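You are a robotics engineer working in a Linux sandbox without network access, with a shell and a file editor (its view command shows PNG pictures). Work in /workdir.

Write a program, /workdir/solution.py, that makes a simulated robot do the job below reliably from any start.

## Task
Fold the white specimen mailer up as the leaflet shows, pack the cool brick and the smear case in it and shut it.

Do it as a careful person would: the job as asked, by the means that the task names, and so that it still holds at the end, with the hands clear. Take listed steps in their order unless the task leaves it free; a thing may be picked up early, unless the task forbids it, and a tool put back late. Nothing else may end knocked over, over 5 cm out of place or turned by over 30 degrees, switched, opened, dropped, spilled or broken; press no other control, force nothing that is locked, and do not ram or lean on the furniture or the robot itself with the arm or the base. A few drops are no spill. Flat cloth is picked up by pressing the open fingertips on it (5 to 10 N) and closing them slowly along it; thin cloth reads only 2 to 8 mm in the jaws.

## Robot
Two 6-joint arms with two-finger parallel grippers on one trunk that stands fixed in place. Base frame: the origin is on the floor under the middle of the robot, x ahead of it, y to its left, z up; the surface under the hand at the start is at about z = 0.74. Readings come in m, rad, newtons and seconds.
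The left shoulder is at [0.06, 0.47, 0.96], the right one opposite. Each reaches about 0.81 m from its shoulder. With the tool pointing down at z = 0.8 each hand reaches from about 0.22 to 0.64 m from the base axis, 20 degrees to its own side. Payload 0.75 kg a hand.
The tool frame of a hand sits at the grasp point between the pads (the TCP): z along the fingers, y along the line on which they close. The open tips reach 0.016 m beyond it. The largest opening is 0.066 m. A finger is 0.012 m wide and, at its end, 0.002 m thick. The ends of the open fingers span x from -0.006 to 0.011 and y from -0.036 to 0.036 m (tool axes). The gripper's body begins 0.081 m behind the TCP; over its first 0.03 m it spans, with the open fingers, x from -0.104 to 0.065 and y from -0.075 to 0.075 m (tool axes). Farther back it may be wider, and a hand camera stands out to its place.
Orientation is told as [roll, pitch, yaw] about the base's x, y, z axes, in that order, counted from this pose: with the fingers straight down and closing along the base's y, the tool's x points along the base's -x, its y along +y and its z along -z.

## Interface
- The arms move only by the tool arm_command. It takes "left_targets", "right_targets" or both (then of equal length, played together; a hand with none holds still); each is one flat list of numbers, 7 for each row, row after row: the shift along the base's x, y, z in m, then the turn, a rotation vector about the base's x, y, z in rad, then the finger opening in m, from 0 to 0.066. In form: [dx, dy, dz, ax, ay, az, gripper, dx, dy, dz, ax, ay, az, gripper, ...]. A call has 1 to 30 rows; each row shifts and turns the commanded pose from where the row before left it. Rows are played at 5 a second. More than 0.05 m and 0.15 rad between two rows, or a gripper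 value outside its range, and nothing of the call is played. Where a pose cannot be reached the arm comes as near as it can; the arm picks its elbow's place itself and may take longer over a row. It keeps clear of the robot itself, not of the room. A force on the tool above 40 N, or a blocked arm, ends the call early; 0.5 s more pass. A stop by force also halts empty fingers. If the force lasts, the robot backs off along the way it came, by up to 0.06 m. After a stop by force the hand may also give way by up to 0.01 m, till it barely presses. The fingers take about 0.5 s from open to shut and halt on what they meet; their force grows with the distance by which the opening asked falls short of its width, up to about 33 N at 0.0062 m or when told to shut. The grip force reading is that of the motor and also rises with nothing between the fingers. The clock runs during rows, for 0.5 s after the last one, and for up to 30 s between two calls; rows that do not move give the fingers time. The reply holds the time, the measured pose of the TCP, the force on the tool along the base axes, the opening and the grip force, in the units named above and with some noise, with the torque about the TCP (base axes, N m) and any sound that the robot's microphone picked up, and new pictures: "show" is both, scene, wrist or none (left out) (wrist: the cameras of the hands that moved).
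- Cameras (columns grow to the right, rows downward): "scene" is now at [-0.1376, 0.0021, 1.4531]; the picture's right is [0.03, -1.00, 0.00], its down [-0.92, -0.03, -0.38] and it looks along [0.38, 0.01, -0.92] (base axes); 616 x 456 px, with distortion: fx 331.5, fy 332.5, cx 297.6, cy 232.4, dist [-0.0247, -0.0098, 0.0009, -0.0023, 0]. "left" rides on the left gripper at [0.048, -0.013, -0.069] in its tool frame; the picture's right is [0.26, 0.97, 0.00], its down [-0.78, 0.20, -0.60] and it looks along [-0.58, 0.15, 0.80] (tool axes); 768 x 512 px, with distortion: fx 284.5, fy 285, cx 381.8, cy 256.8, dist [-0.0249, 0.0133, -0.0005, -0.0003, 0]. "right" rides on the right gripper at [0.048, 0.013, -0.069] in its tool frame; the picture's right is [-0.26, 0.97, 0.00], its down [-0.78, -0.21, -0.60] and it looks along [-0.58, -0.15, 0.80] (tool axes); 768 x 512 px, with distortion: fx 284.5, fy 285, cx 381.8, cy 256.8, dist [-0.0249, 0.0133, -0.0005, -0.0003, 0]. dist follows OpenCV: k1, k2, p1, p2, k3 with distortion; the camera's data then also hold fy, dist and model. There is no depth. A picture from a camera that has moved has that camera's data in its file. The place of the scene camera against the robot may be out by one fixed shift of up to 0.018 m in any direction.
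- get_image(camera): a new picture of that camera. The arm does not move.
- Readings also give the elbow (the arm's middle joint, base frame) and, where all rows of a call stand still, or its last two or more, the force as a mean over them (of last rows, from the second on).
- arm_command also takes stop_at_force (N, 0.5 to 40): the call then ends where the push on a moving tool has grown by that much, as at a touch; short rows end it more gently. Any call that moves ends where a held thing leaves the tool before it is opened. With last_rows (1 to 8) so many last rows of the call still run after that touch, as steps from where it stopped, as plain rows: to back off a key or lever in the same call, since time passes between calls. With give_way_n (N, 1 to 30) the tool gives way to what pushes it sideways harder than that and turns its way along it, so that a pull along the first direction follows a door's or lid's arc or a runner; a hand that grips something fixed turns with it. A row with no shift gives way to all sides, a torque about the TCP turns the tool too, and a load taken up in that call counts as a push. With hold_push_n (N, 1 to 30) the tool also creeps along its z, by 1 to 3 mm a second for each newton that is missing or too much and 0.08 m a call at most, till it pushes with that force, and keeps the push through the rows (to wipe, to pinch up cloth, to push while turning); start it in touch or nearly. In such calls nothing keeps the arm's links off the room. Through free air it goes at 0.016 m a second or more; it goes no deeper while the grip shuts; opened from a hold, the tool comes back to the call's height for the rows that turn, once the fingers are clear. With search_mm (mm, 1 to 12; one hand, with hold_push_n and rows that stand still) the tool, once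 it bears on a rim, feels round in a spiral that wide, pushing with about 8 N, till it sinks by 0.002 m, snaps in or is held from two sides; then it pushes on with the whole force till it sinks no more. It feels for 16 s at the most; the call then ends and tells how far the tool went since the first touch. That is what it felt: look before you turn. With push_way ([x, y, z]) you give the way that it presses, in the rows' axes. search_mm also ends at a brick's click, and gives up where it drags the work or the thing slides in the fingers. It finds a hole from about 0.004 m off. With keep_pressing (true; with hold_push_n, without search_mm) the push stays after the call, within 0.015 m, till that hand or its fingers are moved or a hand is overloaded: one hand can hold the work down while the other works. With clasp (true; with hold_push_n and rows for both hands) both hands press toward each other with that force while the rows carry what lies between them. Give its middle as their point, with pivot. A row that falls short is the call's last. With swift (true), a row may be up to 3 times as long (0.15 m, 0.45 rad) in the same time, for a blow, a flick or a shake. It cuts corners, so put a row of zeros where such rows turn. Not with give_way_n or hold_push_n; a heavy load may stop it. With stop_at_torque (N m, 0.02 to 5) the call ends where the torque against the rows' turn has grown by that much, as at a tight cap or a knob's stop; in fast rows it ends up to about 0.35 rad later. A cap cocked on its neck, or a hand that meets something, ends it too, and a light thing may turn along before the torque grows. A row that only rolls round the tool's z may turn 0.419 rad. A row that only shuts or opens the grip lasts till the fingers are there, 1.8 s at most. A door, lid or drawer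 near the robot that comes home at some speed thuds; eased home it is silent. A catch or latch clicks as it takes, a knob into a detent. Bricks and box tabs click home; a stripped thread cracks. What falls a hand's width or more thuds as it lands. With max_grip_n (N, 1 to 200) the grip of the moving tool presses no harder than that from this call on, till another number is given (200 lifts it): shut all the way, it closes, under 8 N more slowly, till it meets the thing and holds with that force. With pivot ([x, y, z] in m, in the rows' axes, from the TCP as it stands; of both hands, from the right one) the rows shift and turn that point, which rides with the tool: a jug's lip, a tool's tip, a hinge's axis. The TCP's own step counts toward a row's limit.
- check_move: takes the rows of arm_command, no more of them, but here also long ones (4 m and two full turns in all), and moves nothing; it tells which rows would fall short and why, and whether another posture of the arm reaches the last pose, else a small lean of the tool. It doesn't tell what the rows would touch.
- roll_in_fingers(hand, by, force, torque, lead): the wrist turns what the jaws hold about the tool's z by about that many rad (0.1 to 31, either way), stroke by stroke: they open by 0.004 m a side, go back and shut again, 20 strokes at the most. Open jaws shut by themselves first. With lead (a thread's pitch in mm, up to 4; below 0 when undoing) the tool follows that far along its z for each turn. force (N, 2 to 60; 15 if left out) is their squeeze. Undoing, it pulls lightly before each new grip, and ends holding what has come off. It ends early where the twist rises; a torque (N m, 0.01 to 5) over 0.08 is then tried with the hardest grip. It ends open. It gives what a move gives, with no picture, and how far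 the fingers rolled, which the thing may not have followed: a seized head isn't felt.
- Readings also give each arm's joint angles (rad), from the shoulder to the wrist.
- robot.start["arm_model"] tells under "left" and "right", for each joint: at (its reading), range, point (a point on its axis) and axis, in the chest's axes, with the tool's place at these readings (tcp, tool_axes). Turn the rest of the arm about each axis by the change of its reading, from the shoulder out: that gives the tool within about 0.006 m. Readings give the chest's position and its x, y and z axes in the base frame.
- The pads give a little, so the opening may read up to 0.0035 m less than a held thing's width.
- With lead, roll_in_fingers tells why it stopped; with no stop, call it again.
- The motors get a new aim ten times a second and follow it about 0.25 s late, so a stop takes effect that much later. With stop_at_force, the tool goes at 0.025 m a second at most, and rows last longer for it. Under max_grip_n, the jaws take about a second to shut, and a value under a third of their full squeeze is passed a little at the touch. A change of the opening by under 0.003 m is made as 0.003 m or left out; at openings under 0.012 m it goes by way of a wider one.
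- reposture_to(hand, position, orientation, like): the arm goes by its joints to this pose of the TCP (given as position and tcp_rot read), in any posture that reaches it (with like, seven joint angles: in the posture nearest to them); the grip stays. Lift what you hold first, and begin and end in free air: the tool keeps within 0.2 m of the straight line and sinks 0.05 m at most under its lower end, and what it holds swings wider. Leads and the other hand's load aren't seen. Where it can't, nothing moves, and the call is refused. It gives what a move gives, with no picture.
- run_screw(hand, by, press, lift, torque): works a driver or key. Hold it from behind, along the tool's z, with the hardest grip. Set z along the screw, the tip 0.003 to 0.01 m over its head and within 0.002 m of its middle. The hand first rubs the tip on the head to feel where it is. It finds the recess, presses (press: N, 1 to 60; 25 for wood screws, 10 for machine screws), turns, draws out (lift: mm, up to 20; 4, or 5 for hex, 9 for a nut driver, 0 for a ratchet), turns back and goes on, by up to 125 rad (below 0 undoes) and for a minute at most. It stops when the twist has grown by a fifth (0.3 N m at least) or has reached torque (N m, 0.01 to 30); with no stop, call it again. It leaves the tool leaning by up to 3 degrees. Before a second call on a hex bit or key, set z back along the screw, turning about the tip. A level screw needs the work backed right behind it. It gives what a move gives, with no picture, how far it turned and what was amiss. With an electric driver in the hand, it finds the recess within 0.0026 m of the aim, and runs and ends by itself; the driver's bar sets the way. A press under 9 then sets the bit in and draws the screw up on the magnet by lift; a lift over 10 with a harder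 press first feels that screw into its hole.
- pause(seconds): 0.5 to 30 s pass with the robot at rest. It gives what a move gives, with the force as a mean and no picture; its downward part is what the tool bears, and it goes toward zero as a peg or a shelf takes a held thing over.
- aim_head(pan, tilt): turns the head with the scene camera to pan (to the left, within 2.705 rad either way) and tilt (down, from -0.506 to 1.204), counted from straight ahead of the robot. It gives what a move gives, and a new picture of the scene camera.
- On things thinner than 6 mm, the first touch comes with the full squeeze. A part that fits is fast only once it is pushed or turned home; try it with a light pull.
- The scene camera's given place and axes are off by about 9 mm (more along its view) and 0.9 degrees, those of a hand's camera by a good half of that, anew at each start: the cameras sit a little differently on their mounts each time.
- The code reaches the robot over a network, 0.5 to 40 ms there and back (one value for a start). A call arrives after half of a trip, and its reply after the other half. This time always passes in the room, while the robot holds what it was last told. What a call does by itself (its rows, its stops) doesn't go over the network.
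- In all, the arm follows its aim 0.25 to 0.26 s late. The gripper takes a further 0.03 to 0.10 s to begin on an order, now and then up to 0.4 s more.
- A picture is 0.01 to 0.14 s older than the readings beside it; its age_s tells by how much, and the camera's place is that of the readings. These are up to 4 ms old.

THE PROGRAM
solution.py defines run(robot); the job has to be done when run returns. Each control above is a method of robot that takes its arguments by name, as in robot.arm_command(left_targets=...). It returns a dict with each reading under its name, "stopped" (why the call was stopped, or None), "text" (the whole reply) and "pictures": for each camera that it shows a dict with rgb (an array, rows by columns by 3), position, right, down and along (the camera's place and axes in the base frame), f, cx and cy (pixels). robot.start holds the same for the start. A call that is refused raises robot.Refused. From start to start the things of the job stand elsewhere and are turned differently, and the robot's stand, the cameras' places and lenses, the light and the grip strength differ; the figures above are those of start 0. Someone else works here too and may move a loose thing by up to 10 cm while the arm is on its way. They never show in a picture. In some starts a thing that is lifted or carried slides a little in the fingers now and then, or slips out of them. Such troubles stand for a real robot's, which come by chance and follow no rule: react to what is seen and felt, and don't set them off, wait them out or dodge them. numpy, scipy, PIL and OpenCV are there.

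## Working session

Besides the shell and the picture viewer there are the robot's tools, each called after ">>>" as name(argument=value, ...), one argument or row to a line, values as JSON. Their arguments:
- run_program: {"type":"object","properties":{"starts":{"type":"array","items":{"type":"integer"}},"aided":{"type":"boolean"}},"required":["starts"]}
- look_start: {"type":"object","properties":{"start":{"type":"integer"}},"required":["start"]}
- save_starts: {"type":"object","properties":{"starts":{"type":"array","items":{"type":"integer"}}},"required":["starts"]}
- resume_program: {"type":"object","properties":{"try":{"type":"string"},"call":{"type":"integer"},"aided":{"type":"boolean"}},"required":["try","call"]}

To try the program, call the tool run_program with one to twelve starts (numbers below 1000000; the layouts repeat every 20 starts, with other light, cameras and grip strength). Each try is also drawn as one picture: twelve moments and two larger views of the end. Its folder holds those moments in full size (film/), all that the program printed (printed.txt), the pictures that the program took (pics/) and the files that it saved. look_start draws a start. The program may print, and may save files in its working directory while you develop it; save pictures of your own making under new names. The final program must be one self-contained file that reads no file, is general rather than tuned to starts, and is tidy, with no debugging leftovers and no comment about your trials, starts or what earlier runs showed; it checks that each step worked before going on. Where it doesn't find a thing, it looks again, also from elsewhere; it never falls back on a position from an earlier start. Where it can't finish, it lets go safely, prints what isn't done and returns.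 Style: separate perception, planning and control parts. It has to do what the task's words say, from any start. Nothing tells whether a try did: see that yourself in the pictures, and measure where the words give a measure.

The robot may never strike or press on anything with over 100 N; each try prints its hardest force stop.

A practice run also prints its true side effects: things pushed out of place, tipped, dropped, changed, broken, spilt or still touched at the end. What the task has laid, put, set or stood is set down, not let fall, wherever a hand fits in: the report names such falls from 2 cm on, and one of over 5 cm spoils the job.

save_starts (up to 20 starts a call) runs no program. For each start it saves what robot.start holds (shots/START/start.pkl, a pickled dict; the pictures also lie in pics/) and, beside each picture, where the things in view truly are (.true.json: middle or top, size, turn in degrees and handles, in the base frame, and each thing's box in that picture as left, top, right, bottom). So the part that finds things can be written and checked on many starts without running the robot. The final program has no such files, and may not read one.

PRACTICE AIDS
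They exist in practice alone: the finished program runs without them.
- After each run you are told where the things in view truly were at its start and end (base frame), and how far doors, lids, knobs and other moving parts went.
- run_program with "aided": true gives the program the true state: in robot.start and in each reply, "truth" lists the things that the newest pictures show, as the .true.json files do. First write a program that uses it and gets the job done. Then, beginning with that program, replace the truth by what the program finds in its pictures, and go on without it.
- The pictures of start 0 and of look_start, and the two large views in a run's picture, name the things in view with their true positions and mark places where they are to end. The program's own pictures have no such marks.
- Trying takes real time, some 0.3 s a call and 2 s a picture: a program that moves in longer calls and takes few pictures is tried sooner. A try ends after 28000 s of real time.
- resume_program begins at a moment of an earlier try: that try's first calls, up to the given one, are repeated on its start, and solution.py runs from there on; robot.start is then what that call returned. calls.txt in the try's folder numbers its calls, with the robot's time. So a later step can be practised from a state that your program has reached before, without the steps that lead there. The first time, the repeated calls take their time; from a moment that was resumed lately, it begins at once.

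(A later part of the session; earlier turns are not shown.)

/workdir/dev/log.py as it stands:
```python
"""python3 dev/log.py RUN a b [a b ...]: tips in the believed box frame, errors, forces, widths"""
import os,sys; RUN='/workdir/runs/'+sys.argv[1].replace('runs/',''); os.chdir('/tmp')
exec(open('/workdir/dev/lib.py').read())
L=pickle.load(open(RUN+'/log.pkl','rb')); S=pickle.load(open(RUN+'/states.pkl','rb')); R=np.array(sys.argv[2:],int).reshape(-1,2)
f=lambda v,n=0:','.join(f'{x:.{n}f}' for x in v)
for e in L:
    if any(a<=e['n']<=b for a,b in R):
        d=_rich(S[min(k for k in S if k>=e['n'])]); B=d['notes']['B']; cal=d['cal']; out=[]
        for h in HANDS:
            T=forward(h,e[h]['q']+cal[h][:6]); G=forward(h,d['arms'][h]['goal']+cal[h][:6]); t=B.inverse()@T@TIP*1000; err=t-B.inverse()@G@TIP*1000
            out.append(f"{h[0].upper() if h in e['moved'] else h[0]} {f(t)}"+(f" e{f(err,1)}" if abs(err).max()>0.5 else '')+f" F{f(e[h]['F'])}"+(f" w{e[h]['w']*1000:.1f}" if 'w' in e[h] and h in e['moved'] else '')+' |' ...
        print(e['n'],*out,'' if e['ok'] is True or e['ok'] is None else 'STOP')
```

>>> run_program(
  starts=[15,10,8,1,13,14],
  aided=true,
)

```text
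start 15: the program ran to its end; ended at 1661 s after 679 calls; force stops 1, the hardest at 40 N; side effects: none; picture: runs/086_start15/film.png
truly, at the start (base frame, m): white specimen mailer middle [0.341, -0.029, 0.741], turned -115.0 degrees; cool brick middle [0.514, 0.294, 0.748], turned -173.0 degrees; white specimen mailer inside top [0.344, -0.031, 0.743], turned -115.0 degrees; smear case middle [0.393, -0.319, 0.748], turned 136.0 degrees; white specimen mailer left front ear middle [0.316, 0.115, 0.741], turned to -0.0 degrees (shut 90.0, open 0.0); white specimen mailer left outer wall middle [0.395, 0.086, 0.741], turned to -0.0 degrees (shut 90.0, open 0.0); white specimen mailer left wall top middle [0.409, 0.115, 0.741], turned to 0.0 degrees (shut 90.0, open 0.0); white specimen mailer left inner wall middle [0.423, 0.144, 0.741], turned to 0.0 degrees (shut 90.0, open 0.0); white specimen mailer front wall middle [0.264, 0.007, 0.741], turned to 0.0 degrees (shut 90.0, open 0.0); white specimen mailer left back ear middle [0.468, 0.043, 0.741], turned to 0.0 degrees (shut 90.0, open 0.0); white specimen mailer back wall middle [0.418, -0.066, 0.741], turned to -0.0 degrees (shut 90.0, open 0.0); white specimen mailer right back ear middle [0.365, -0.174, 0.741], turned to 0.0 degrees (shut 90.0, open 0.0); white specimen mailer right lid wing middle [0.448, -0.2, 0.741], turned to 0.0 degrees (shut 90.0, open 0.0); white specimen mailer right wall top middle [0.272, -0.174, 0.741], turned to 0.0 degrees (shut 90.0, open 0.0); white specimen mailer right outer wall middle [0.286, -0.145, 0.741], turned to -0.0 degrees (shut 90.0, open 0.0); white specimen mailer right inner wall middle [0.258, -0.202, 0.741], turned to 0.0 degrees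 (shut 90.0, open 0.0)
truly, at the end (base frame, m): white specimen mailer middle [0.392, -0.001, 0.741], turned -90.0 degrees; white specimen mailer left wall top middle [0.392, 0.094, 0.799], turned to 91.8 degrees (shut 90.0, open 0.0); white specimen mailer right wall top middle [0.391, -0.096, 0.799], turned to 90.6 degrees (shut 90.0, open 0.0); white specimen mailer left front ear middle [0.36, 0.094, 0.77], turned to 89.5 degrees (shut 90.0, open 0.0); white specimen mailer left outer wall middle [0.392, 0.097, 0.771], turned to 89.5 degrees (shut 90.0, open 0.0); white specimen mailer right outer wall middle [0.391, -0.1, 0.771], turned to 89.5 degrees (shut 90.0, open 0.0); white specimen mailer left inner wall middle [0.392, 0.09, 0.771], turned to 87.5 degrees (shut 90.0, open 0.0); white specimen mailer left lid wing middle [0.392, 0.086, 0.776], turned to 88.9 degrees (shut 90.0, open 0.0); white specimen mailer right inner wall middle [0.391, -0.093, 0.771], turned to 88.7 degrees (shut 90.0, open 0.0); white specimen mailer right lid wing middle [0.391, -0.089, 0.776], turned to 88.9 degrees (shut 90.0, open 0.0)
truly, parts that move: white specimen mailer left front ear turns from 90 (shut) to 0 (open) degrees: -0 at the start, -26 to 152.9 on the way, 89.5 at the end; white specimen mailer left outer wall turns from 90 (shut) to 0 (open) degrees: -0 at the start, -3.9 to 90.4 on the way, 89.5 at the end; white specimen mailer left wall top turns from 90 (shut) to 0 (open) degrees: 0 at the start, -0.5 to 98.3 on the way, 91.8 at the end; white specimen mailer left inner wall turns from 90 (shut) to 0 (open) degrees: 0 at the start, 0 to 107.1 on the way, 87.5 at the end; white specimen mailer front wall turns from 90 (shut) to 0 (open) degrees: 0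 at the start, 0 to 147.7 on the way, 89.1 at the end; white specimen mailer left back ear turns from 90 (shut) to 0 (open) degrees: 0 at the start, -36.3 to 147.3 on the way, 89.5 at the end; white specimen mailer back wall turns from 90 (shut) to 0 (open) degrees: -0 at the start, -0 to 91.3 on the way, 91.3 at the end; white specimen mailer right back ear turns from 90 (shut) to 0 (open) degrees: 0 at the start, -36.3 to 150.6 on the way, 89.5 at the end
0°;
@64 set smear case aside: #66 2mm 2°; z -2.3, #77 3mm 0°;
@77 crease back wall: z 0.9 -0.5, #90 312 17 -16°; z -1.3, z 0.9, <100 stopped in row 12 (left hand): the force on the tool passed its limit at 40 N (the readings are from after the stop)> #110 310 17 -16° back=0 lid=-0;
@110 crease back wall AGAIN: z -1.4, z 0.9, #129 310 17 -17° back=4 lid=0;
@129 crease back wall AGAIN: z -1.3, z 0.7, #148 309 17 -17° back=17 lid=-0 c0.85;
@148 crease back wall AGAIN: z -1.6, #170 309 16 -17° back=36 lid=2 c0.85;
@170 crease front wall: z 0.9 -0.3, #183 404 3 -2°; z -2.7, #206 403 3 -3° front=35 back=36 lid=2;
@206 fold back wall up: z 0.7 -0.1, #218 405 1 0°; z 1.7, #246 397 1 -2° front=36 back=83 lid=-27;
@246 fold front wall up: z 1.8, #266 401 1 -2° front=87 back=83 lid=-28 LFE=-12 LBE=-16 RFE=-11 RBE=-16;
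@266 fold left ears in: z 0.1, #289 401 1 -2° front=78 back=74 lid=-28 LFE=89 LBE=87;
@289 fold right ears in: z 1.4, #312 402 0 -2° front=80 back=75 lid=-28 RFE=89 RBE=88;
@312 stand walls upright: z 1.7, #333 402 0 -2° front=88 back=84 lid=-27;
@333 stand walls upright AGAIN: z 1.8, #350 403 -1 -2° front=88 back=84 lid=-26;
@350 stand walls upright AGAIN: z 1.6, #367 403 -1 -2° front=88 back=84 lid=-19;
@367 lift right flap: z 0.1, z 0.5, #385 402 -1 -2° RO=-1 RI=12;
@385 raise right wall: z 0.0, #403 401 -1 -1° RO=48 RI=15 c0.81;
@403 latch right wall: z 0.2, <413 rslip> <420 click, click> #427 404 5 -0° front=87 back=87 lid=-21 RO=89 RI=98;
@427 latch right wall AGAIN: z -2.8, #440 404 4 -0° front=88 back=88 lid=-21 RO=89 RI=98;
@440 lift left flap: z 0.3, z 2.4, #459 400 3 -2° LO=-1 LI=12;
@459 raise left wall: z 0.3, #477 395 2 -4° LO=46 LI=17;
@477 latch left wall: z 0.2, <487 lslip> <488 lslip> <495 click, click> #502 398 -6 -5° front=88 back=89 lid=-24 LO=89 LI=92 c0.85;
@502 latch left wall AGAIN: z -1.4, #515 398 -6 -5° front=89 back=90 lid=-24 LO=89 LI=93 c0.85;
@515 pack cool brick: #517 3mm 1°; #523 397 -6 -5°; z -3.1, #532 3mm 3°; #536 397 -6 -5° front=89 back=90 lid=-30 c0.83;
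@536 pack smear case: #538 2mm 0°; #544 398 -6 -5° c0.84; z 0.2, #552 1mm 2°; #556 397 -6 -5° front=89 back=90 lid=-30 c0.83;
@556 fold tuck flap: #568 394 -4 -1° c0.82; #589 396 -8 -0° lid=-28 tuck=64 c0.82;
@589 fold right wing in: #616 394 -10 -1° lid=-28 RW=88 c0.83;
@616 fold left wing in: #628 393 -2 -0° c0.82; #655 392 0 0° lid=-27 LW=87 c0.80;
@655 shut lid: z -0.6, #677 392 0 0° front=88 back=92 lid=91 tuck=86;
DONE

start 10: the program ran to its end; ended at 1554 s after 642 calls; force stops 0; side effects: none; picture: runs/086_start10/film.png
truly, at the start (base frame, m): white specimen mailer middle [0.331, -0.074, 0.741], turned -68.0 degrees; cool brick middle [0.456, 0.178, 0.748], turned -4.0 degrees; white specimen mailer inside top [0.334, -0.073, 0.743], turned -68.0 degrees; smear case middle [0.233, -0.435, 0.748], turned -73.0 degrees; white specimen mailer left back ear middle [0.364, 0.068, 0.741], turned to 0.0 degrees (shut 90.0, open 0.0); white specimen mailer left outer wall middle [0.283, 0.044, 0.741], turned to -0.0 degrees (shut 90.0, open 0.0); white specimen mailer left wall top middle [0.271, 0.074, 0.741], turned to 0.0 degrees (shut 90.0, open 0.0); white specimen mailer left inner wall middle [0.259, 0.104, 0.741], turned to 0.0 degrees (shut 90.0, open 0.0); white specimen mailer left lid wing middle [0.448, 0.09, 0.741], turned to 0.0 degrees (shut 90.0, open 0.0); white specimen mailer back wall middle [0.41, -0.042, 0.741], turned to -0.0 degrees (shut 90.0, open 0.0); white specimen mailer left front ear middle [0.208, 0.005, 0.741], turned to -0.0 degrees (shut 90.0, open 0.0); white specimen mailer lid middle [0.488, -0.011, 0.741], turned to -0.0 degrees (shut 90.0, open 0.0); white specimen mailer right front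 ear middle [0.298, -0.217, 0.741], turned to -0.0 degrees (shut 90.0, open 0.0); white specimen mailer right wall top middle [0.391, -0.222, 0.741], turned to 0.0 degrees (shut 90.0, open 0.0); white specimen mailer right outer wall middle [0.378, -0.192, 0.741], turned to -0.0 degrees (shut 90.0, open 0.0); white specimen mailer right inner wall middle [0.402, -0.252, 0.741], turned to 0.0 degrees (shut 90.0, open 0.0)
truly, at the end (base frame, m): white specimen mailer middle [0.396, -0.002, 0.741], turned -93.0 degrees; white specimen mailer right wall top middle [0.391, -0.097, 0.799], turned to 92.5 degrees (shut 90.0, open 0.0); white specimen mailer left wall top middle [0.4, 0.093, 0.799], turned to 92.1 degrees (shut 90.0, open 0.0); white specimen mailer left front ear middle [0.368, 0.095, 0.77], turned to 89.5 degrees (shut 90.0, open 0.0); white specimen mailer right outer wall middle [0.391, -0.1, 0.771], turned to 89.5 degrees (shut 90.0, open 0.0); white specimen mailer left outer wall middle [0.4, 0.097, 0.771], turned to 89.5 degrees (shut 90.0, open 0.0); white specimen mailer right inner wall middle [0.391, -0.093, 0.771], turned to 86.8 degrees (shut 90.0, open 0.0); white specimen mailer right lid wing middle [0.392, -0.087, 0.776], turned to 93.5 degrees (shut 90.0, open 0.0); white specimen mailer left inner wall middle [0.4, 0.09, 0.771], turned to 87.2 degrees (shut 90.0, open 0.0); white specimen mailer left lid wing middle [0.4, 0.084, 0.776], turned to 93.8 degrees (shut 90.0, open 0.0)
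truly, parts that move: white specimen mailer left back ear turns from 90 (shut) to 0 (open) degrees: 0 at the start, -41 to 150.8 on the way, 89.5 at the end; white specimen mailer left outer wall turns from 90 (shut) to 0 (open) degrees: -0 at the start, -5.4 to 90.4 on the way, 89.5 at the end; white specimen mailer left wall top turns from 90 (shut) to 0 (open) degrees: 0 at the start, -0.5 to 98.3 on the way, 92.1 at the end; white specimen mailer left inner wall turns from 90 (shut) to 0 (open) degrees: 0 at the start, 0 to 108.7 on the way, 87.2 at the end; white specimen mailer left lid wing turns from 90 (shut) to 0 (open) degrees: 0 at the start, 0 to 159.3 on the way, 93.8 at the end; white specimen mailer back wall turns from 90 (shut) to 0 (open) degrees: -0 at the start, -0 to 91.3 on the way, 91.3 at the end; white specimen mailer left front ear turns from 90 (shut) to 0 (open) degrees: -0 at the start, -27.6 to 150.4 on the way, 89.5 at the end; white specimen mailer lid turns from 90 (shut) to 0 (open) degrees: -0 at the start, -58.6 to 91.1 on the way, 91.1 at the end

@0 find mailer: 15 strains max 2.2
@50 find cool brick:
@51 find smear case:
@58 set cool brick aside: #60 2mm 2°; z 0.9, #71 2mm 2°;
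@71 crease back wall: z -0.1 -0.1, #83 310 6 -10°; z 0.2 -0.3, #95 306 17 -15°; z 0.4, z 1.2, #114 305 18 -15° back=0 lid=-0;
@114 crease back wall AGAIN: z 0.1, z 1.3, #133 305 18 -15° back=3 lid=1;
@133 crease back wall AGAIN: z 0.1, z 0.9, #151 304 18 -16° back=20 lid=1;
@151 crease back wall AGAIN: z 0.2, #172 303 18 -16° back=36 lid=3;
@172 crease front wall: z 0.5 -0.3, #185 402 2 -2°; z -0.1, #207 399 2 -3° front=34 back=37 lid=2;
@207 fold back wall up: z 0.7, #234 391 1 -6° front=33 back=82 lid=-25;
@234 fold front wall up: z 0.4 0.0, #246 405 1 -1°; z 0.8, #265 407 1 -1° front=87 back=82 lid=-29 LFE=-11 LBE=-19 RFE=-12 RBE=-18;
@265 fold left ears in: z 0.2, #287 407 1 -0° front=81 back=75 lid=-29 LFE=87 LBE=89;
@287 fold right ears in: z 0.6, #309 407 1 -0° front=80 back=74 lid=-29 RFE=89 RBE=87;
@309 stand walls upright: z 0.5, #329 408 0 -0° front=88 back=85 lid=-27;
@329 stand walls upright AGAIN: z 0.6, #345 408 0 -0° front=88 back=85 lid=-25;
@345 lift right flap: z 0.7, z 0.8, #363 406 1 1° RO=-2 RI=12 c0.85;
@363 raise right wall: z 0.5, #381 406 0 1° RO=48 RI=15 c0.81;
@381 latch right wall: z 0.3, <397 click, click> #404 410 8 1° front=87 back=87 lid=-26 RO=90 RI=103;
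@404 latch right wall AGAIN: z -3.1, #417 410 8 1° front=88 back=88 lid=-26 RO=90 RI=103;
@417 lift left flap: z 0.0, z 1.7, #436 406 5 -1° LO=5 LI=1;
@436 raise left wall: z 0.1, #454 400 3 -3° LO=50 LI=11;
@454 latch left wall: z 0.1, <470 click, click> #477 398 -1 -4° front=88 back=89 lid=-29 LO=89 LI=92;
@477 latch left wall AGAIN: z -2.6, #490 398 0 -3° front=89 back=90 lid=-29 LO=89 LI=92;
@490 pack cool brick: #492 2mm 3°; #498 398 -1 -3°; z -2.4, #508 3mm 2°; #512 397 0 -3° front=89 back=90 lid=-34;
@512 pack smear case: #514 35mm 82°; #516 0mm 0°; z 0.4, #523 2mm 0°; #529 396 1 -3°; z 2.1, #538 3mm 1°; #542 397 0 -3° front=89 back=90 lid=-35;
@542 fold tuck flap: #563 399 -1 -3° lid=-31 tuck=63;
@563 fold right wing in: #590 399 -3 -2° lid=-30 RW=92;
@590 fold left wing in: #617 399 -1 -2° lid=-28 LW=92;
@617 shut lid: z -0.7, #640 399 -1 -2° front=88 back=92 lid=92 tuck=85;
DONE

start 8: the program ran to its end; ended at 1805 s after 755 calls; force stops 1, the hardest at 40 N; side effects: none; picture: runs/086_start8/film.png
truly, at the start (base frame, m): white specimen mailer middle [0.27, -0.028, 0.741], turned -74.0 degrees; cool brick middle [0.23, 0.35, 0.748], turned -82.0 degrees; white specimen mailer inside top [0.274, -0.026, 0.743], turned -74.0 degrees; smear case middle [0.459, -0.21, 0.748], turned -139.0 degrees; white specimen mailer left lid wing middle [0.403, 0.124, 0.741], turned to 0.0 degrees (shut 90.0, open 0.0); white specimen mailer right outer wall middle [0.305, -0.15, 0.741], turned to -0.0 degrees (shut 90.0, open 0.0); white specimen mailer right back ear middle [0.384, -0.119, 0.741], turned to 0.0 degrees (shut 90.0, open 0.0); white specimen mailer left back ear middle [0.317, 0.111, 0.741], turned to 0.0 degrees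 (shut 90.0, open 0.0); white specimen mailer right wall top middle [0.314, -0.181, 0.741], turned to 0.0 degrees (shut 90.0, open 0.0); white specimen mailer right inner wall middle [0.323, -0.212, 0.741], turned to 0.0 degrees (shut 90.0, open 0.0); white specimen mailer back wall middle [0.352, -0.004, 0.741], turned to -0.0 degrees (shut 90.0, open 0.0); white specimen mailer right front ear middle [0.222, -0.166, 0.741], turned to -0.0 degrees (shut 90.0, open 0.0); white specimen mailer right lid wing middle [0.463, -0.085, 0.741], turned to 0.0 degrees (shut 90.0, open 0.0); white specimen mailer left wall top middle [0.225, 0.126, 0.741], turned to 0.0 degrees (shut 90.0, open 0.0); white specimen mailer lid middle [0.433, 0.019, 0.741], turned to -0.0 degrees (shut 90.0, open 0.0); white specimen mailer left inner wall middle [0.217, 0.157, 0.741], turned to 0.0 degrees (shut 90.0, open 0.0)
truly, at the end (base frame, m): white specimen mailer middle [0.402, -0.006, 0.741], turned -92.0 degrees; white specimen mailer right wall top middle [0.399, -0.101, 0.8], turned to 89.6 degrees (shut 90.0, open 0.0); white specimen mailer left wall top middle [0.404, 0.089, 0.799], turned to 91.2 degrees (shut 90.0, open 0.0); white specimen mailer right outer wall middle [0.399, -0.104, 0.771], turned to 89.5 degrees (shut 90.0, open 0.0); white specimen mailer left front ear middle [0.373, 0.09, 0.769], turned to 89.5 degrees (shut 90.0, open 0.0); white specimen mailer left outer wall middle [0.405, 0.093, 0.771], turned to 89.5 degrees (shut 90.0, open 0.0); white specimen mailer right inner wall middle [0.399, -0.097, 0.771], turned to 89.7 degrees (shut 90.0, open 0.0); white specimen mailer right lid wing middle [0.4, -0.091, 0.776], turned to 93.5 degrees (shut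 90.0, open 0.0); white specimen mailer left inner wall middle [0.404, 0.086, 0.771], turned to 88.1 degrees (shut 90.0, open 0.0); white specimen mailer left lid wing middle [0.405, 0.08, 0.776], turned to 92.0 degrees (shut 90.0, open 0.0)
truly, parts that move: white specimen mailer left lid wing turns from 90 (shut) to 0 (open) degrees: 0 at the start, 0 to 155.9 on the way, 92 at the end; white specimen mailer right outer wall turns from 90 (shut) to 0 (open) degrees: -0 at the start, -0 to 90.6 on the way, 89.5 at the end; white specimen mailer right back ear turns from 90 (shut) to 0 (open) degrees: 0 at the start, -37.2 to 150.5 on the way, 89.5 at the end; white specimen mailer left back ear turns from 90 (shut) to 0 (open) degrees: 0 at the start, -37.2 to 150.2 on the way, 89.5 at the end; white specimen mailer right wall top turns from 90 (shut) to 0 (open) degrees: 0 at the start, 0 to 95.1 on the way, 89.6 at the end; white specimen mailer right inner wall turns from 90 (shut) to 0 (open) degrees: 0 at the start, -0.1 to 110 on the way, 89.7 at the end; white specimen mailer back wall turns from 90 (shut) to 0 (open) degrees: -0 at the start, -0 to 91.3 on the way, 91.1 at the end; white specimen mailer right front ear turns from 90 (shut) to 0 (open) degrees: -0 at the start, -26.4 to 153.3 on the way, 89.5 at the end
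: z -3.2 -0.3, #169 405 2 -2°; z -1.8, #192 405 4 -4° front=32 back=36 lid=4;
@192 fold back wall up: z -3.9 -0.4, #205 406 1 -1°; z -4.0, #233 398 0 -3° front=34 back=83 lid=-28;
@233 fold front wall up: z -3.9, #253 401 -1 -3° front=87 back=83 lid=-28 LFE=-12 LBE=-16 RFE=-12 RBE=-16;
@253 fold left ears in: z -0.1, #275 402 0 -3° front=81 back=75 lid=-29 LFE=87 LBE=88;
@275 fold right ears in: z -3.7, #298 402 -1 -3° front=79 back=74 lid=-29 RFE=90 RBE=88;
@298 stand walls upright: z -3.9, #319 402 -2 -3° front=88 back=83 lid=-26;
@319 stand walls upright AGAIN: z -4.2, #336 403 -3 -3° front=88 back=84 lid=-23;
@336 stand walls upright AGAIN: z -3.9, #353 403 -4 -3° front=88 back=85 lid=-13;
@353 lift right flap: z -3.2, z 0.3, #372 402 -2 -2° RO=-1 RI=12 c0.81;
@372 raise right wall: z -3.1, #391 402 -2 -1° RO=48 RI=15 c0.79;
@391 latch right wall: z -3.2, <402 rslip> <409 click, click> #416 406 1 -1° front=87 back=88 lid=-16 RO=90 RI=103;
@416 latch right wall AGAIN: z -2.7, #429 405 0 -1° front=88 back=88 lid=-15 RO=90 RI=103;
@429 lift left flap: z -0.0, z 0.0, #447 400 -1 -4° LO=-1 LI=1;
@447 lift left flap AGAIN: z -0.1, z -3.1, #467 394 -3 -6° LO=-1 LI=11;
@467 raise left wall: z -3.3 -0.1, #480 397 0 -3°; z 0.1, #498 391 -2 -5° LO=46(true 50) LI=17 c0.84;
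@498 latch left wall: #510 405 5 -0°; z 0.0, <521 stopped in row 4 (right hand): the force on the tool passed its limit at 40 N (the readings are from after the stop)> <527 click, click> #534 404 2 -1° front=89 back=90 lid=-19 LO=89 LI=91;
@534 latch left wall AGAIN: z -6.3, #547 405 1 -1° front=89 back=90 lid=-19 LO=89 LI=99;
@547 pack cool brick: #549 60mm 2°; #552 0mm 1°; z -1.5, #560 56mm 1°; #563 2mm 3°; z -0.7, #570 58mm 1°; #573 1mm 1°; z -2.1, #581 55mm 1°;Setback while trying to pack the cool brick: the left hand finds no grip on the cool brick
 #585 405 1 -1° front=89 back=90 lid=-19;
@585 pack cool brick AGAIN: #587 1mm 5°; z -0.4, #594 58mm 5°; #597 1mm 5°; z -2.6, #605 4mm 0°; #611 406 0 -1°; z -0.1, #619 1mm 1°; #623 406 3 -2° front=89 back=90 lid=-24;
@623 pack smear case: #625 2mm 0°; #631 406 3 -2°; z 0.8, #639 2mm 0°; #643 406 3 -2° front=89 back=90 lid=-24;
@643 fold tuck flap: #655 396 1 -1°; #676 398 -2 -0° lid=-21 tuck=63;
@676 fold right wing in: #703 399 -4 -1° lid=-22 RW=93;
@703 fold left wing in: #730 399 -2 -1° lid=-22 LW=124(true 92);
@730 shut lid: z -0.5, <741 lslip> #753 399 -2 -1° front=89 back=92 lid=91 tuck=86;
DONE

start 1: the program ran to its end; ended at 1542 s after 647 calls; force stops 0; side effects: none; picture: runs/086_start1/film.png
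truly, at the start (base frame, m): white specimen mailer middle [0.3, 0.05, 0.741], turned -122.0 degrees; cool brick middle [0.315, 0.365, 0.748], turned -10.0 degrees; white specimen mailer inside top [0.304, 0.048, 0.743], turned -122.0 degrees; smear case middle [0.269, -0.205, 0.748], turned 66.0 degrees; white specimen mailer left inner wall middle [0.403, 0.212, 0.741], turned to 0.0 degrees (shut 90.0, open 0.0); white specimen mailer left wall top middle [0.386, 0.185, 0.741], turned to 0.0 degrees (shut 90.0, open 0.0); white specimen mailer left outer wall middle [0.369, 0.158, 0.741], turned to -0.0 degrees (shut 90.0, open 0.0); white specimen mailer left front ear middle [0.293, 0.196, 0.741], turned to -0.0 degrees (shut 90.0, open 0.0); white specimen mailer left back ear middle [0.436, 0.106, 0.741], turned to 0.0 degrees (shut 90.0, open 0.0); white specimen mailer right back ear middle [0.307, -0.096, 0.741], turned to 0.0 degrees (shut 90.0, open 0.0); white specimen mailer right outer wall middle [0.232, -0.058, 0.741], turned to -0.0 degrees (shut 90.0, open 0.0); white specimen mailer right wall top middle [0.215, -0.085, 0.741], turned to 0.0 degrees (shut 90.0, open 0.0); white specimen mailer back wall middle [0.373, 0.004, 0.741], turned to -0.0 degrees (shut 90.0, open 0.0); white specimen mailer right inner wall middle [0.198, -0.112, 0.741], turned to 0.0 degrees (shut 90.0, open 0.0); white specimen mailer right lid wing middle [0.386, -0.133, 0.741], turned to 0.0 degrees (shut 90.0, open 0.0); white specimen mailer front wall middle [0.228, 0.096, 0.741], turned to 0.0 degrees (shut 90.0, open 0.0)
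truly, at the end (base frame, m): white specimen mailer middle [0.392, -0.001, 0.741], turned -91.0 degrees; white specimen mailer right wall top middle [0.391, -0.096, 0.8], turned to 90.2 degrees (shut 90.0, open 0.0); white specimen mailer left wall top middle [0.394, 0.094, 0.799], turned to 92.7 degrees (shut 90.0, open 0.0); white specimen mailer right outer wall middle [0.391, -0.099, 0.771], turned to 89.5 degrees (shut 90.0, open 0.0); white specimen mailer left front ear middle [0.362, 0.095, 0.77], turned to 89.5 degrees (shut 90.0, open 0.0); white specimen mailer right inner wall middle [0.391, -0.092, 0.771], turned to 89.1 degrees (shut 90.0, open 0.0); white specimen mailer right lid wing middle [0.391, -0.087, 0.776], turned to 92.8 degrees (shut 90.0, open 0.0); white specimen mailer left outer wall middle [0.394, 0.098, 0.771], turned to 89.5 degrees (shut 90.0, open 0.0); white specimen mailer left inner wall middle [0.394, 0.091, 0.771], turned to 86.5 degrees (shut 90.0, open 0.0); white specimen mailer left lid wing middle [0.394, 0.085, 0.776], turned to 93.2 degrees (shut 90.0, open 0.0)
truly, parts that move: white specimen mailer left inner wall turns from 90 (shut) to 0 (open) degrees: 0 at the start, 0 to 99.5 on the way, 86.5 at the end; white specimen mailer left wall top turns from 90 (shut) to 0 (open) degrees: 0 at the start, -0.4 to 98.1 on the way, 92.7 at the end; white specimen mailer left outer wall turns from 90 (shut) to 0 (open) degrees: -0 at the start, -3.4 to 90.4 on the way, 89.5 at the end; white specimen mailer left front ear turns from 90 (shut) to 0 (open) degrees: -0 at the start, -27.8 to 151.2 on the way, 89.5 at the end; white specimen mailer left back ear turns from 90 (shut) to 0 (open) degrees: 0 at the start, -65.4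 to 150.2 on the way, 89.5 at the end; white specimen mailer right back ear turns from 90 (shut) to 0 (open) degrees: 0 at the start, -65.4 to 152.6 on the way, 89.5 at the end; white specimen mailer right outer wall turns from 90 (shut) to 0 (open) degrees: -0 at the start, -0 to 90.5 on the way, 89.5 at the end; white specimen mailer right wall top turns from 90 (shut) to 0 (open) degrees: 0 at the start, 0 to 94.7 on the way, 90.2 at the end

@0 find mailer: 15 strains max 1.9
@50 find cool brick:
@51 find smear case:
@52 set smear case aside: #54 5mm 3°; z -0.2, #60 3mm 2°; z -0.5, #70 4mm 0°;
@70 crease back wall: z -0.7 -0.9, #83 304 27 -17°; z -0.4, z -0.8, #101 302 28 -18° back=-0 lid=0;
@101 crease back wall AGAIN: z -0.3, z -0.7, #119 302 28 -19° back=3 lid=0;
@119 crease back wall AGAIN: z -1.0 -1.0, #132 305 23 -16°; z -0.4, z -0.7, #150 305 21 -16° back=20 lid=1;
@150 crease back wall AGAIN: z -0.2, #171 306 21 -15° back=37 lid=1;
@171 crease front wall: z -0.7 -0.8, #183 404 2 -3°; z -0.2, #205 403 3 -4° front=33 back=36 lid=2;
@205 fold back wall up: z -0.9 -1.3, #218 405 1 -1°; z -0.7, #247 399 0 -2° front=33 back=87 lid=-32 c0.80;
@247 fold front wall up: z -0.6, #266 401 0 -2° front=87 back=87 lid=-32 LFE=-11 LBE=-32 RFE=-12 RBE=-32;
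@266 fold left ears in: z -1.5, #290 401 1 -2° front=76 back=79 lid=-33 LFE=88 LBE=88 c0.82;
@290 fold right ears in: z -0.5, #312 403 0 -2° front=84 back=79 lid=-33 RFE=89 RBE=90;
@312 stand walls upright: z -0.6, #332 403 0 -2° front=88 back=88 lid=-30;
@332 lift right flap: z -0.3, z -0.8, #350 403 1 -1° RO=-2 RI=10 c0.85;
@350 raise right wall: z -0.4, #368 403 0 -1° RO=50 RI=12 c0.83;
@368 latch right wall: z -0.3, <384 click, click> #391 405 8 -0° front=87 back=88 lid=-33 RO=90 RI=103;
@391 latch right wall AGAIN: z -4.3, #404 405 8 -0° front=88 back=88 lid=-34 RO=90 RI=103;
@404 lift left flap: z -0.9, z -0.2, #422 400 5 -3° LO=4 LI=1;
@422 raise left wall: z -0.5, #440 393 3 -5° LO=50 LI=12;
@440 latch left wall: #452 401 -3 -0°; z -0.6, <464 click, click> #475 400 -4 -1° front=89 back=90 lid=-35 LO=89 LI=92;
@475 latch left wall AGAIN: z -3.4, #488 400 -4 -1° front=89 back=90 lid=-35 LO=89 LI=92;
@488 pack cool brick: #490 2mm 0°; #496 400 -4 -1°; z 0.3, #504 3mm 1°; #508 400 -3 -1° front=89 back=90 lid=-35;
@508 pack smear case: #510 1mm 0°; #516 400 -3 -1°; z 0.9, #525 5mm 1°; #529 400 -4 -1° front=89 back=90 lid=-36;
@529 fold tuck flap: #551 400 -4 -1° lid=-34 tuck=66;
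@551 fold right wing in: #563 395 -3 -1°; #590 394 -5 -1° lid=-36 RW=92;
@590 fold left wing in: <607 lslip> #618 395 -4 -2° lid=-36 LW=92;
@618 shut lid: z -2.3, #645 395 -4 -2° front=89 back=92 lid=91 tuck=86;
DONE

start 13: the program ran to its end; ended at 1528 s after 633 calls; force stops 0; side effects: none; picture: runs/086_start13/film.png
truly, at the start (base frame, m): white specimen mailer middle [0.358, 0.034, 0.741], turned -66.0 degrees; cool brick middle [0.367, 0.351, 0.748], turned 105.0 degrees; white specimen mailer inside top [0.361, 0.036, 0.743], turned -66.0 degrees; smear case middle [0.52, -0.235, 0.748], turned 52.0 degrees; white specimen mailer left back ear middle [0.386, 0.178, 0.741], turned to 0.0 degrees (shut 90.0, open 0.0); white specimen mailer left lid wing middle [0.47, 0.202, 0.741], turned to 0.0 degrees (shut 90.0, open 0.0); white specimen mailer left inner wall middle [0.28, 0.209, 0.741], turned to 0.0 degrees (shut 90.0, open 0.0); white specimen mailer left wall top middle [0.293, 0.18, 0.741], turned to 0.0 degrees (shut 90.0, open 0.0); white specimen mailer left outer wall middle [0.306, 0.151, 0.741], turned to -0.0 degrees (shut 90.0, open 0.0); white specimen mailer back wall middle [0.436, 0.069, 0.741], turned to -0.0 degrees (shut 90.0, open 0.0); white specimen mailer lid middle [0.513, 0.102, 0.741], turned to -0.0 degrees (shut 90.0, open 0.0); white specimen mailer left front ear middle [0.232, 0.11, 0.741], turned to -0.0 degrees (shut 90.0, open 0.0); white specimen mailer tuck flap middle [0.586, 0.135, 0.741], turned to -0.0 degrees (shut 90.0, open 0.0); white specimen mailer front wall middle [0.28, 0.0, 0.741], turned to 0.0 degrees (shut 90.0, open 0.0); white specimen mailer right lid wing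 middle [0.557, 0.004, 0.741], turned to 0.0 degrees (shut 90.0, open 0.0); white specimen mailer right back ear middle [0.483, -0.042, 0.741], turned to 0.0 degrees (shut 90.0, open 0.0)
truly, at the end (base frame, m): white specimen mailer middle [0.391, 0.002, 0.741], turned -89.0 degrees; white specimen mailer left wall top middle [0.39, 0.097, 0.799], turned to 91.0 degrees (shut 90.0, open 0.0); white specimen mailer right wall top middle [0.393, -0.093, 0.799], turned to 90.5 degrees (shut 90.0, open 0.0); white specimen mailer left front ear middle [0.358, 0.097, 0.77], turned to 89.5 degrees (shut 90.0, open 0.0); white specimen mailer left outer wall middle [0.39, 0.101, 0.771], turned to 89.5 degrees (shut 90.0, open 0.0); white specimen mailer left inner wall middle [0.39, 0.093, 0.771], turned to 88.2 degrees (shut 90.0, open 0.0); white specimen mailer left lid wing middle [0.39, 0.088, 0.776], turned to 92.6 degrees (shut 90.0, open 0.0); white specimen mailer right outer wall middle [0.393, -0.097, 0.771], turned to 89.5 degrees (shut 90.0, open 0.0); white specimen mailer right inner wall middle [0.393, -0.089, 0.771], turned to 88.8 degrees (shut 90.0, open 0.0); white specimen mailer right lid wing middle [0.393, -0.084, 0.776], turned to 93.5 degrees (shut 90.0, open 0.0)
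truly, parts that move: white specimen mailer left back ear turns from 90 (shut) to 0 (open) degrees: 0 at the start, -31.1 to 152.3 on the way, 89.5 at the end; white specimen mailer left lid wing turns from 90 (shut) to 0 (open) degrees: 0 at the start, 0 to 156.9 on the way, 92.6 at the end; white specimen mailer left inner wall turns from 90 (shut) to 0 (open) degrees: 0 at the start, 0 to 108.7 on the way, 88.2 at the end; white specimen mailer left wall top turns from 90 (shut) to 0 (open) degrees: 0 at the start, -0.4 to 98.2 on the way, 91 at the end; white specimen mailer left outer wall turns from 90 (shut) to 0 (open) degrees: -0 at the start, -4.7 to 90.5 on the way, 89.5 at the end; white specimen mailer back wall turns from 90 (shut) to 0 (open) degrees: -0 at the start, -0 to 91.3 on the way, 91.3 at the end; white specimen mailer lid turns from 90 (shut) to 0 (open) degrees: -0 at the start, -57.3 to 91.1 on the way, 91.1 at the end; white specimen mailer left front ear turns from 90 (shut) to 0 (open) degrees: -0 at the start, -25.9 to 151.6 on the way, 89.5 at the end

@0 find mailer: 15 strains max 2.2
@50 find cool brick:
@51 find smear case:
@52 set cool brick aside: #54 4mm 3°; z -1.9, #65 1mm 0°;
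@65 set smear case aside: #67 4mm 2°; z -3.6, #79 3mm 0°;
@79 crease back wall: z -0.1 0.7, #93 315 18 -11°; z 0.0 -0.9, #105 306 19 -14°; z 0.7, z 1.3, #124 305 20 -15° back=5 lid=-1 c0.84;
@124 crease back wall AGAIN: z 0.6, #145 305 20 -14° back=37 lid=2 c0.84;
@145 crease front wall: z 0.0 -0.9, #157 406 5 -1°; z 0.8, #179 404 5 -1° front=35 back=37 lid=2;
@179 fold back wall up: z -0.3, #206 394 4 -4° front=35 back=82 lid=-27;
@206 fold front wall up: z 0.2 -0.4, #218 405 0 -1°; z -0.2, #237 406 0 -1° front=87 back=81 lid=-28 LFE=-11 LBE=-13 RFE=-11 RBE=-13;
@237 fold left ears in: z 0.3, #259 406 1 -1° front=81 back=76 lid=-28 LFE=88 LBE=90;
@259 fold right ears in: z 0.1, #281 405 0 -1° front=79 back=73 lid=-28 RFE=90 RBE=87;
@281 stand walls upright: z -0.3, #301 406 1 -1° front=87 back=83 lid=-26;
@301 stand walls upright AGAIN: z -0.3, #317 405 1 -1° front=87 back=83 lid=-25;
@317 stand walls upright AGAIN: z -0.1, #333 404 1 -1° front=87 back=84 lid=-14;
@333 lift right flap: z 0.6, z 0.8, #351 404 2 -1° RO=-2 RI=11;
@351 raise right wall: z 0.4, #369 404 1 -1° RO=50 RI=13 c0.83;
@369 latch right wall: z 0.6, <385 click, click> #392 410 8 0° front=87 back=87 lid=-16 RO=90 RI=103;
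@392 latch right wall AGAIN: z -2.5, #405 409 8 0° front=88 back=88 lid=-16 RO=90 RI=103;
@405 lift left flap: z -0.4, z 0.6, #423 403 5 -2° LO=0 LI=6;
@423 raise left wall: z -0.2, #441 396 3 -4° LO=50 LI=12;
@441 latch left wall: z -0.2, <457 click, click> #464 398 0 -5° front=88 back=90 lid=-19 LO=89 LI=94;
@464 latch left wall AGAIN: z -3.2, #477 399 -1 -5° front=89 back=90 lid=-19 LO=89 LI=92;
@477 pack cool brick: #479 1mm 0°; #485 399 -1 -5°; z 1.0, #494 3mm 3°; #498 398 0 -5° front=89 back=89 lid=-24;
@498 pack smear case: #500 1mm 0°; #506 397 1 -5°; z 6.2, #515 2mm 0°; #519 397 0 -5° front=89 back=90 lid=-25;
@519 fold tuck flap: #531 391 1 0°; #552 393 2 1° lid=-20 tuck=62;
@552 fold right wing in: <569 rslip> #580 393 1 1° lid=-19 RW=92;
@580 fold left wing in: #607 394 4 1° lid=-19 LW=91 c0.85;
@607 shut lid: z -0.2, <619 lslip> #631 394 4 1° front=88 back=92 lid=92 tuck=86;
DONE

start 14: the program ran to its end; ended at 389 s after 166 calls; force stops 0; side effects: post box front is still touched; picture: runs/086_start14/film.png
truly, at the start (base frame, m): white specimen mailer middle [0.302, 0.115, 0.741], turned -104.0 degrees; cool brick middle [0.362, 0.418, 0.748], turned -9.0 degrees; white specimen mailer inside top [0.306, 0.114, 0.743], turned -104.0 degrees; smear case middle [0.296, -0.359, 0.748], turned -59.0 degrees; white specimen mailer right outer wall middle [0.272, -0.009, 0.741], turned to -0.0 degrees (shut 90.0, open 0.0); white specimen mailer right wall top middle [0.264, -0.04, 0.741], turned to 0.0 degrees (shut 90.0, open 0.0); white specimen mailer right inner wall middle [0.257, -0.071, 0.741], turned to 0.0 degrees (shut 90.0, open 0.0); white specimen mailer right back ear middle [0.356, -0.021, 0.741],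 turned to 0.0 degrees (shut 90.0, open 0.0); white specimen mailer right front ear middle [0.192, 0.018, 0.741], turned to -0.0 degrees (shut 90.0, open 0.0); white specimen mailer back wall middle [0.385, 0.095, 0.741], turned to -0.0 degrees (shut 90.0, open 0.0); white specimen mailer right lid wing middle [0.442, -0.03, 0.741], turned to 0.0 degrees (shut 90.0, open 0.0); white specimen mailer left inner wall middle [0.347, 0.301, 0.741], turned to 0.0 degrees (shut 90.0, open 0.0); white specimen mailer left wall top middle [0.339, 0.27, 0.741], turned to 0.0 degrees (shut 90.0, open 0.0); white specimen mailer front wall middle [0.219, 0.135, 0.741], turned to 0.0 degrees (shut 90.0, open 0.0); white specimen mailer left outer wall middle [0.332, 0.239, 0.741], turned to -0.0 degrees (shut 90.0, open 0.0); white specimen mailer left back ear middle [0.412, 0.212, 0.741], turned to 0.0 degrees (shut 90.0, open 0.0)
truly, at the end (base frame, m): white specimen mailer middle [0.304, 0.03, 0.752], turned -108.0 degrees; cool brick middle [0.362, 0.418, 0.748], turned -9.0 degrees; white specimen mailer inside top [0.308, 0.029, 0.752], turned -108.0 degrees; smear case middle [0.296, -0.359, 0.748], turned -59.0 degrees; white specimen mailer left inner wall middle [0.363, 0.212, 0.752], turned to -0.0 degrees (shut 90.0, open 0.0); white specimen mailer left front ear middle [0.262, 0.169, 0.766], turned to 0.0 degrees (shut 90.0, open 0.0); white specimen mailer left wall top middle [0.353, 0.182, 0.752], turned to 0.1 degrees (shut 90.0, open 0.0); white specimen mailer left outer wall middle [0.343, 0.151, 0.752], turned to 0.1 degrees (shut 90.0, open 0.0); white specimen mailer right inner wall middle [0.246, -0.152, 0.752], turned to -0.0 degrees (shut 90.0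, open 0.0); white specimen mailer right wall top middle [0.255, -0.122, 0.752], turned to 0.0 degrees (shut 90.0, open 0.0); white specimen mailer right back ear middle [0.347, -0.11, 0.743], turned to 0.0 degrees (shut 90.0, open 0.0); white specimen mailer right lid wing middle [0.432, -0.125, 0.747], turned to 0.9 degrees (shut 90.0, open 0.0); white specimen mailer right outer wall middle [0.265, -0.091, 0.752], turned to -0.0 degrees (shut 90.0, open 0.0); white specimen mailer left back ear middle [0.42, 0.119, 0.743], turned to 0.0 degrees (shut 90.0, open 0.0); white specimen mailer front wall middle [0.224, 0.056, 0.766], turned to 0.0 degrees (shut 90.0, open 0.0); white specimen mailer right front ear middle [0.189, -0.059, 0.766], turned to 0.0 degrees (shut 90.0, open 0.0)
truly, parts that move: white specimen mailer right outer wall turns from 90 (shut) to 0 (open) degrees: -0 at the start, -0 to -0 on the way, -0 at the end; white specimen mailer right wall top turns from 90 (shut) to 0 (open) degrees: 0 at the start, 0 to 0.1 on the way, 0 at the end; white specimen mailer right inner wall turns from 90 (shut) to 0 (open) degrees: 0 at the start, 0 to 0 on the way, -0 at the end; white specimen mailer right back ear turns from 90 (shut) to 0 (open) degrees: 0 at the start, 0 to 0 on the way, 0 at the end; white specimen mailer right front ear turns from 90 (shut) to 0 (open) degrees: -0 at the start, -0 to -0 on the way, 0 at the end; white specimen mailer back wall turns from 90 (shut) to 0 (open) degrees: -0 at the start, -0 to 41.4 on the way, 13.2 at the end; white specimen mailer right lid wing turns from 90 (shut) to 0 (open) degrees: 0 at the start, 0 to 7.3 on the way, 0.9 at the end; white specimen mailer left inner wall turns from 90 (shut) to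 0 (open) degrees: 0 at the start, 0 to 0 on the way, -0 at the end

@0 find mailer: 14 strains max 0.8
@50 find cool brick:
@51 find smear case:
@52 crease back wall: z 0.0 -0.1, #64 308 26 -16°; z -0.2, z -0.2, #82 306 28 -17° back=-0 lid=0;
@82 crease back wall AGAIN: z -0.2, z -0.3, #100 308 30 -18° back=2(true 13) lid=-0 c0.69;
@100 crease back wall AGAIN:Setback while trying to crease the back wall: the mailer was moved
 #108 307 30 -18° back=3(true 13) lid=-1 c0.69;
@108 crease back wall AGAIN:Setback while trying to crease the back wall: the mailer was moved
 #116 308 30 -18° back=3(true 13) lid=-1 c0.69;
@116 crease back wall AGAIN:Setback while trying to crease the back wall: the mailer was moved
 #124 308 30 -18° back=3(true 13) lid=-1 c0.69;
@124 crease back wall AGAIN:Setback while trying to crease the back wall: the mailer was moved
 #132 308 30 -18° back=3(true 13) lid=-1 c0.69;
@132 crease back wall AGAIN:Setback while trying to crease the back wall: the mailer was moved
 #140 308 30 -18° back=3(true 13) lid=-1 c0.69;
@140 crease back wall AGAIN:Setback while trying to crease the back wall: the mailer was moved
 #148 308 30 -18° back=2(true 13) lid=-0 c0.68;
@148 crease back wall AGAIN:Setback while trying to crease the back wall: the mailer was moved
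 #156 308 30 -18° back=3(true 13) lid=-0 c0.69;
@156 crease back wall AGAIN:Setback while trying to crease the back wall: the mailer was moved
 #164 308 30 -18° back=3(true 13) lid=-0 c0.69;
UNFINISHED crease the back wall
```

View /workdir/runs/086_start14/film.png

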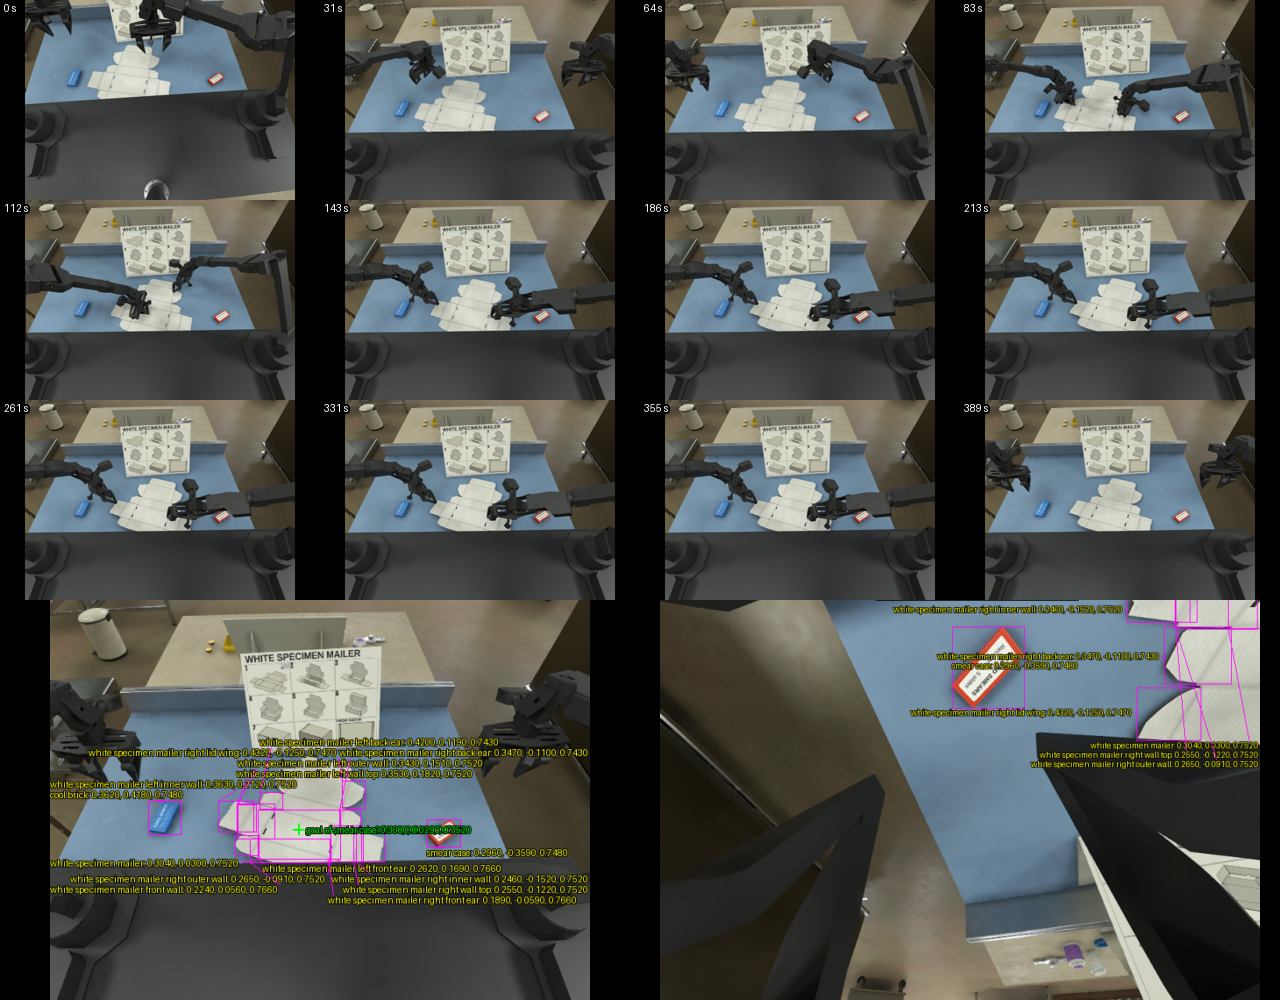

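```bash
cd /workdir; python3 dev/log.py 086_start14 82 108; tail -5 runs/086_start14/calls.txt | cut -c1-200
```

```text
83 l -65,137,177 e0.3,0.3,0.8 F3,-3,-2 | R 189,-95,41 F-4,-2,2 w66.1 | 
84 L -7,10,29 F-3,3,2 w0.0 | r 189,-95,41 F-4,-3,1 | 
86 L -10,11,11 F0,-1,2 w0.0 | r 189,-95,41 F-4,-3,1 | 
87 L -8,9,5 e-0.2,-1.0,-0.2 F2,-4,14 w0.0 | r 189,-95,41 F-5,-2,2 | 
88 l -8,9,5 e-0.2,-1.0,-0.2 F2,-4,15 | R 188,-96,14 F-1,-0,2 w66.1 | 
89 l -8,9,5 e-0.1,-1.0,-0.2 F2,-4,14 | R 188,-96,10 F-0,-1,4 w65.8 | 
90 L -9,11,5 e-1.4,0.5,-0.0 F-2,1,18 w0.0 | R 180,-94,10 e-3.0,-0.7,0.6 F11,-3,-1 w66.1 | 
91 L -10,11,5 e-1.7,0.7,-0.1 F1,-0,17 w0.0 | R 126,-94,125 e-3.5,-0.0,-1.1 F6,2,-3 w66.1 | 
93 L -10,11,5 e-1.8,0.8,-0.1 F-1,2,17 w0.0 | R 171,-92,66 e-1.3,1.7,0.9 F-4,-2,1 w66.1 | 
94 l -10,11,5 e-1.8,0.8,-0.1 F-2,1,17 | R 198,-137,66 F4,2,-2 w66.1 | 
95 L -12,10,31 F2,-4,-2 w0.0 | r 198,-138,66 F5,2,-2 | 
96 L -63,141,176 F2,-3,-1 w66.1 | r 198,-138,66 F5,3,-2 | 
97 l -64,141,176 F3,-2,-2 | R -67,-139,176 F2,4,-0 w66.1 | 
101 L 31,125,31 F-4,2,1 w0.0 | r -66,-143,176 F0,4,-0 | 
102 l 31,125,32 e0.8,-0.2,0.6 F-3,3,0 | R 30,-126,29 F1,1,3 w0.0 | 
104 L -66,139,172 F4,-2,-2 w66.1 | r 31,-131,29 F0,-1,2 | 
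105 l -66,139,173 F3,-2,0 | R -66,-141,174 F2,4,-0 w66.1 | 
162 379.4 s get_image
163 379.4 s get_image
164 379.4 s get_image
165 386.8 s arm_command
166 389.3 s arm_command
```

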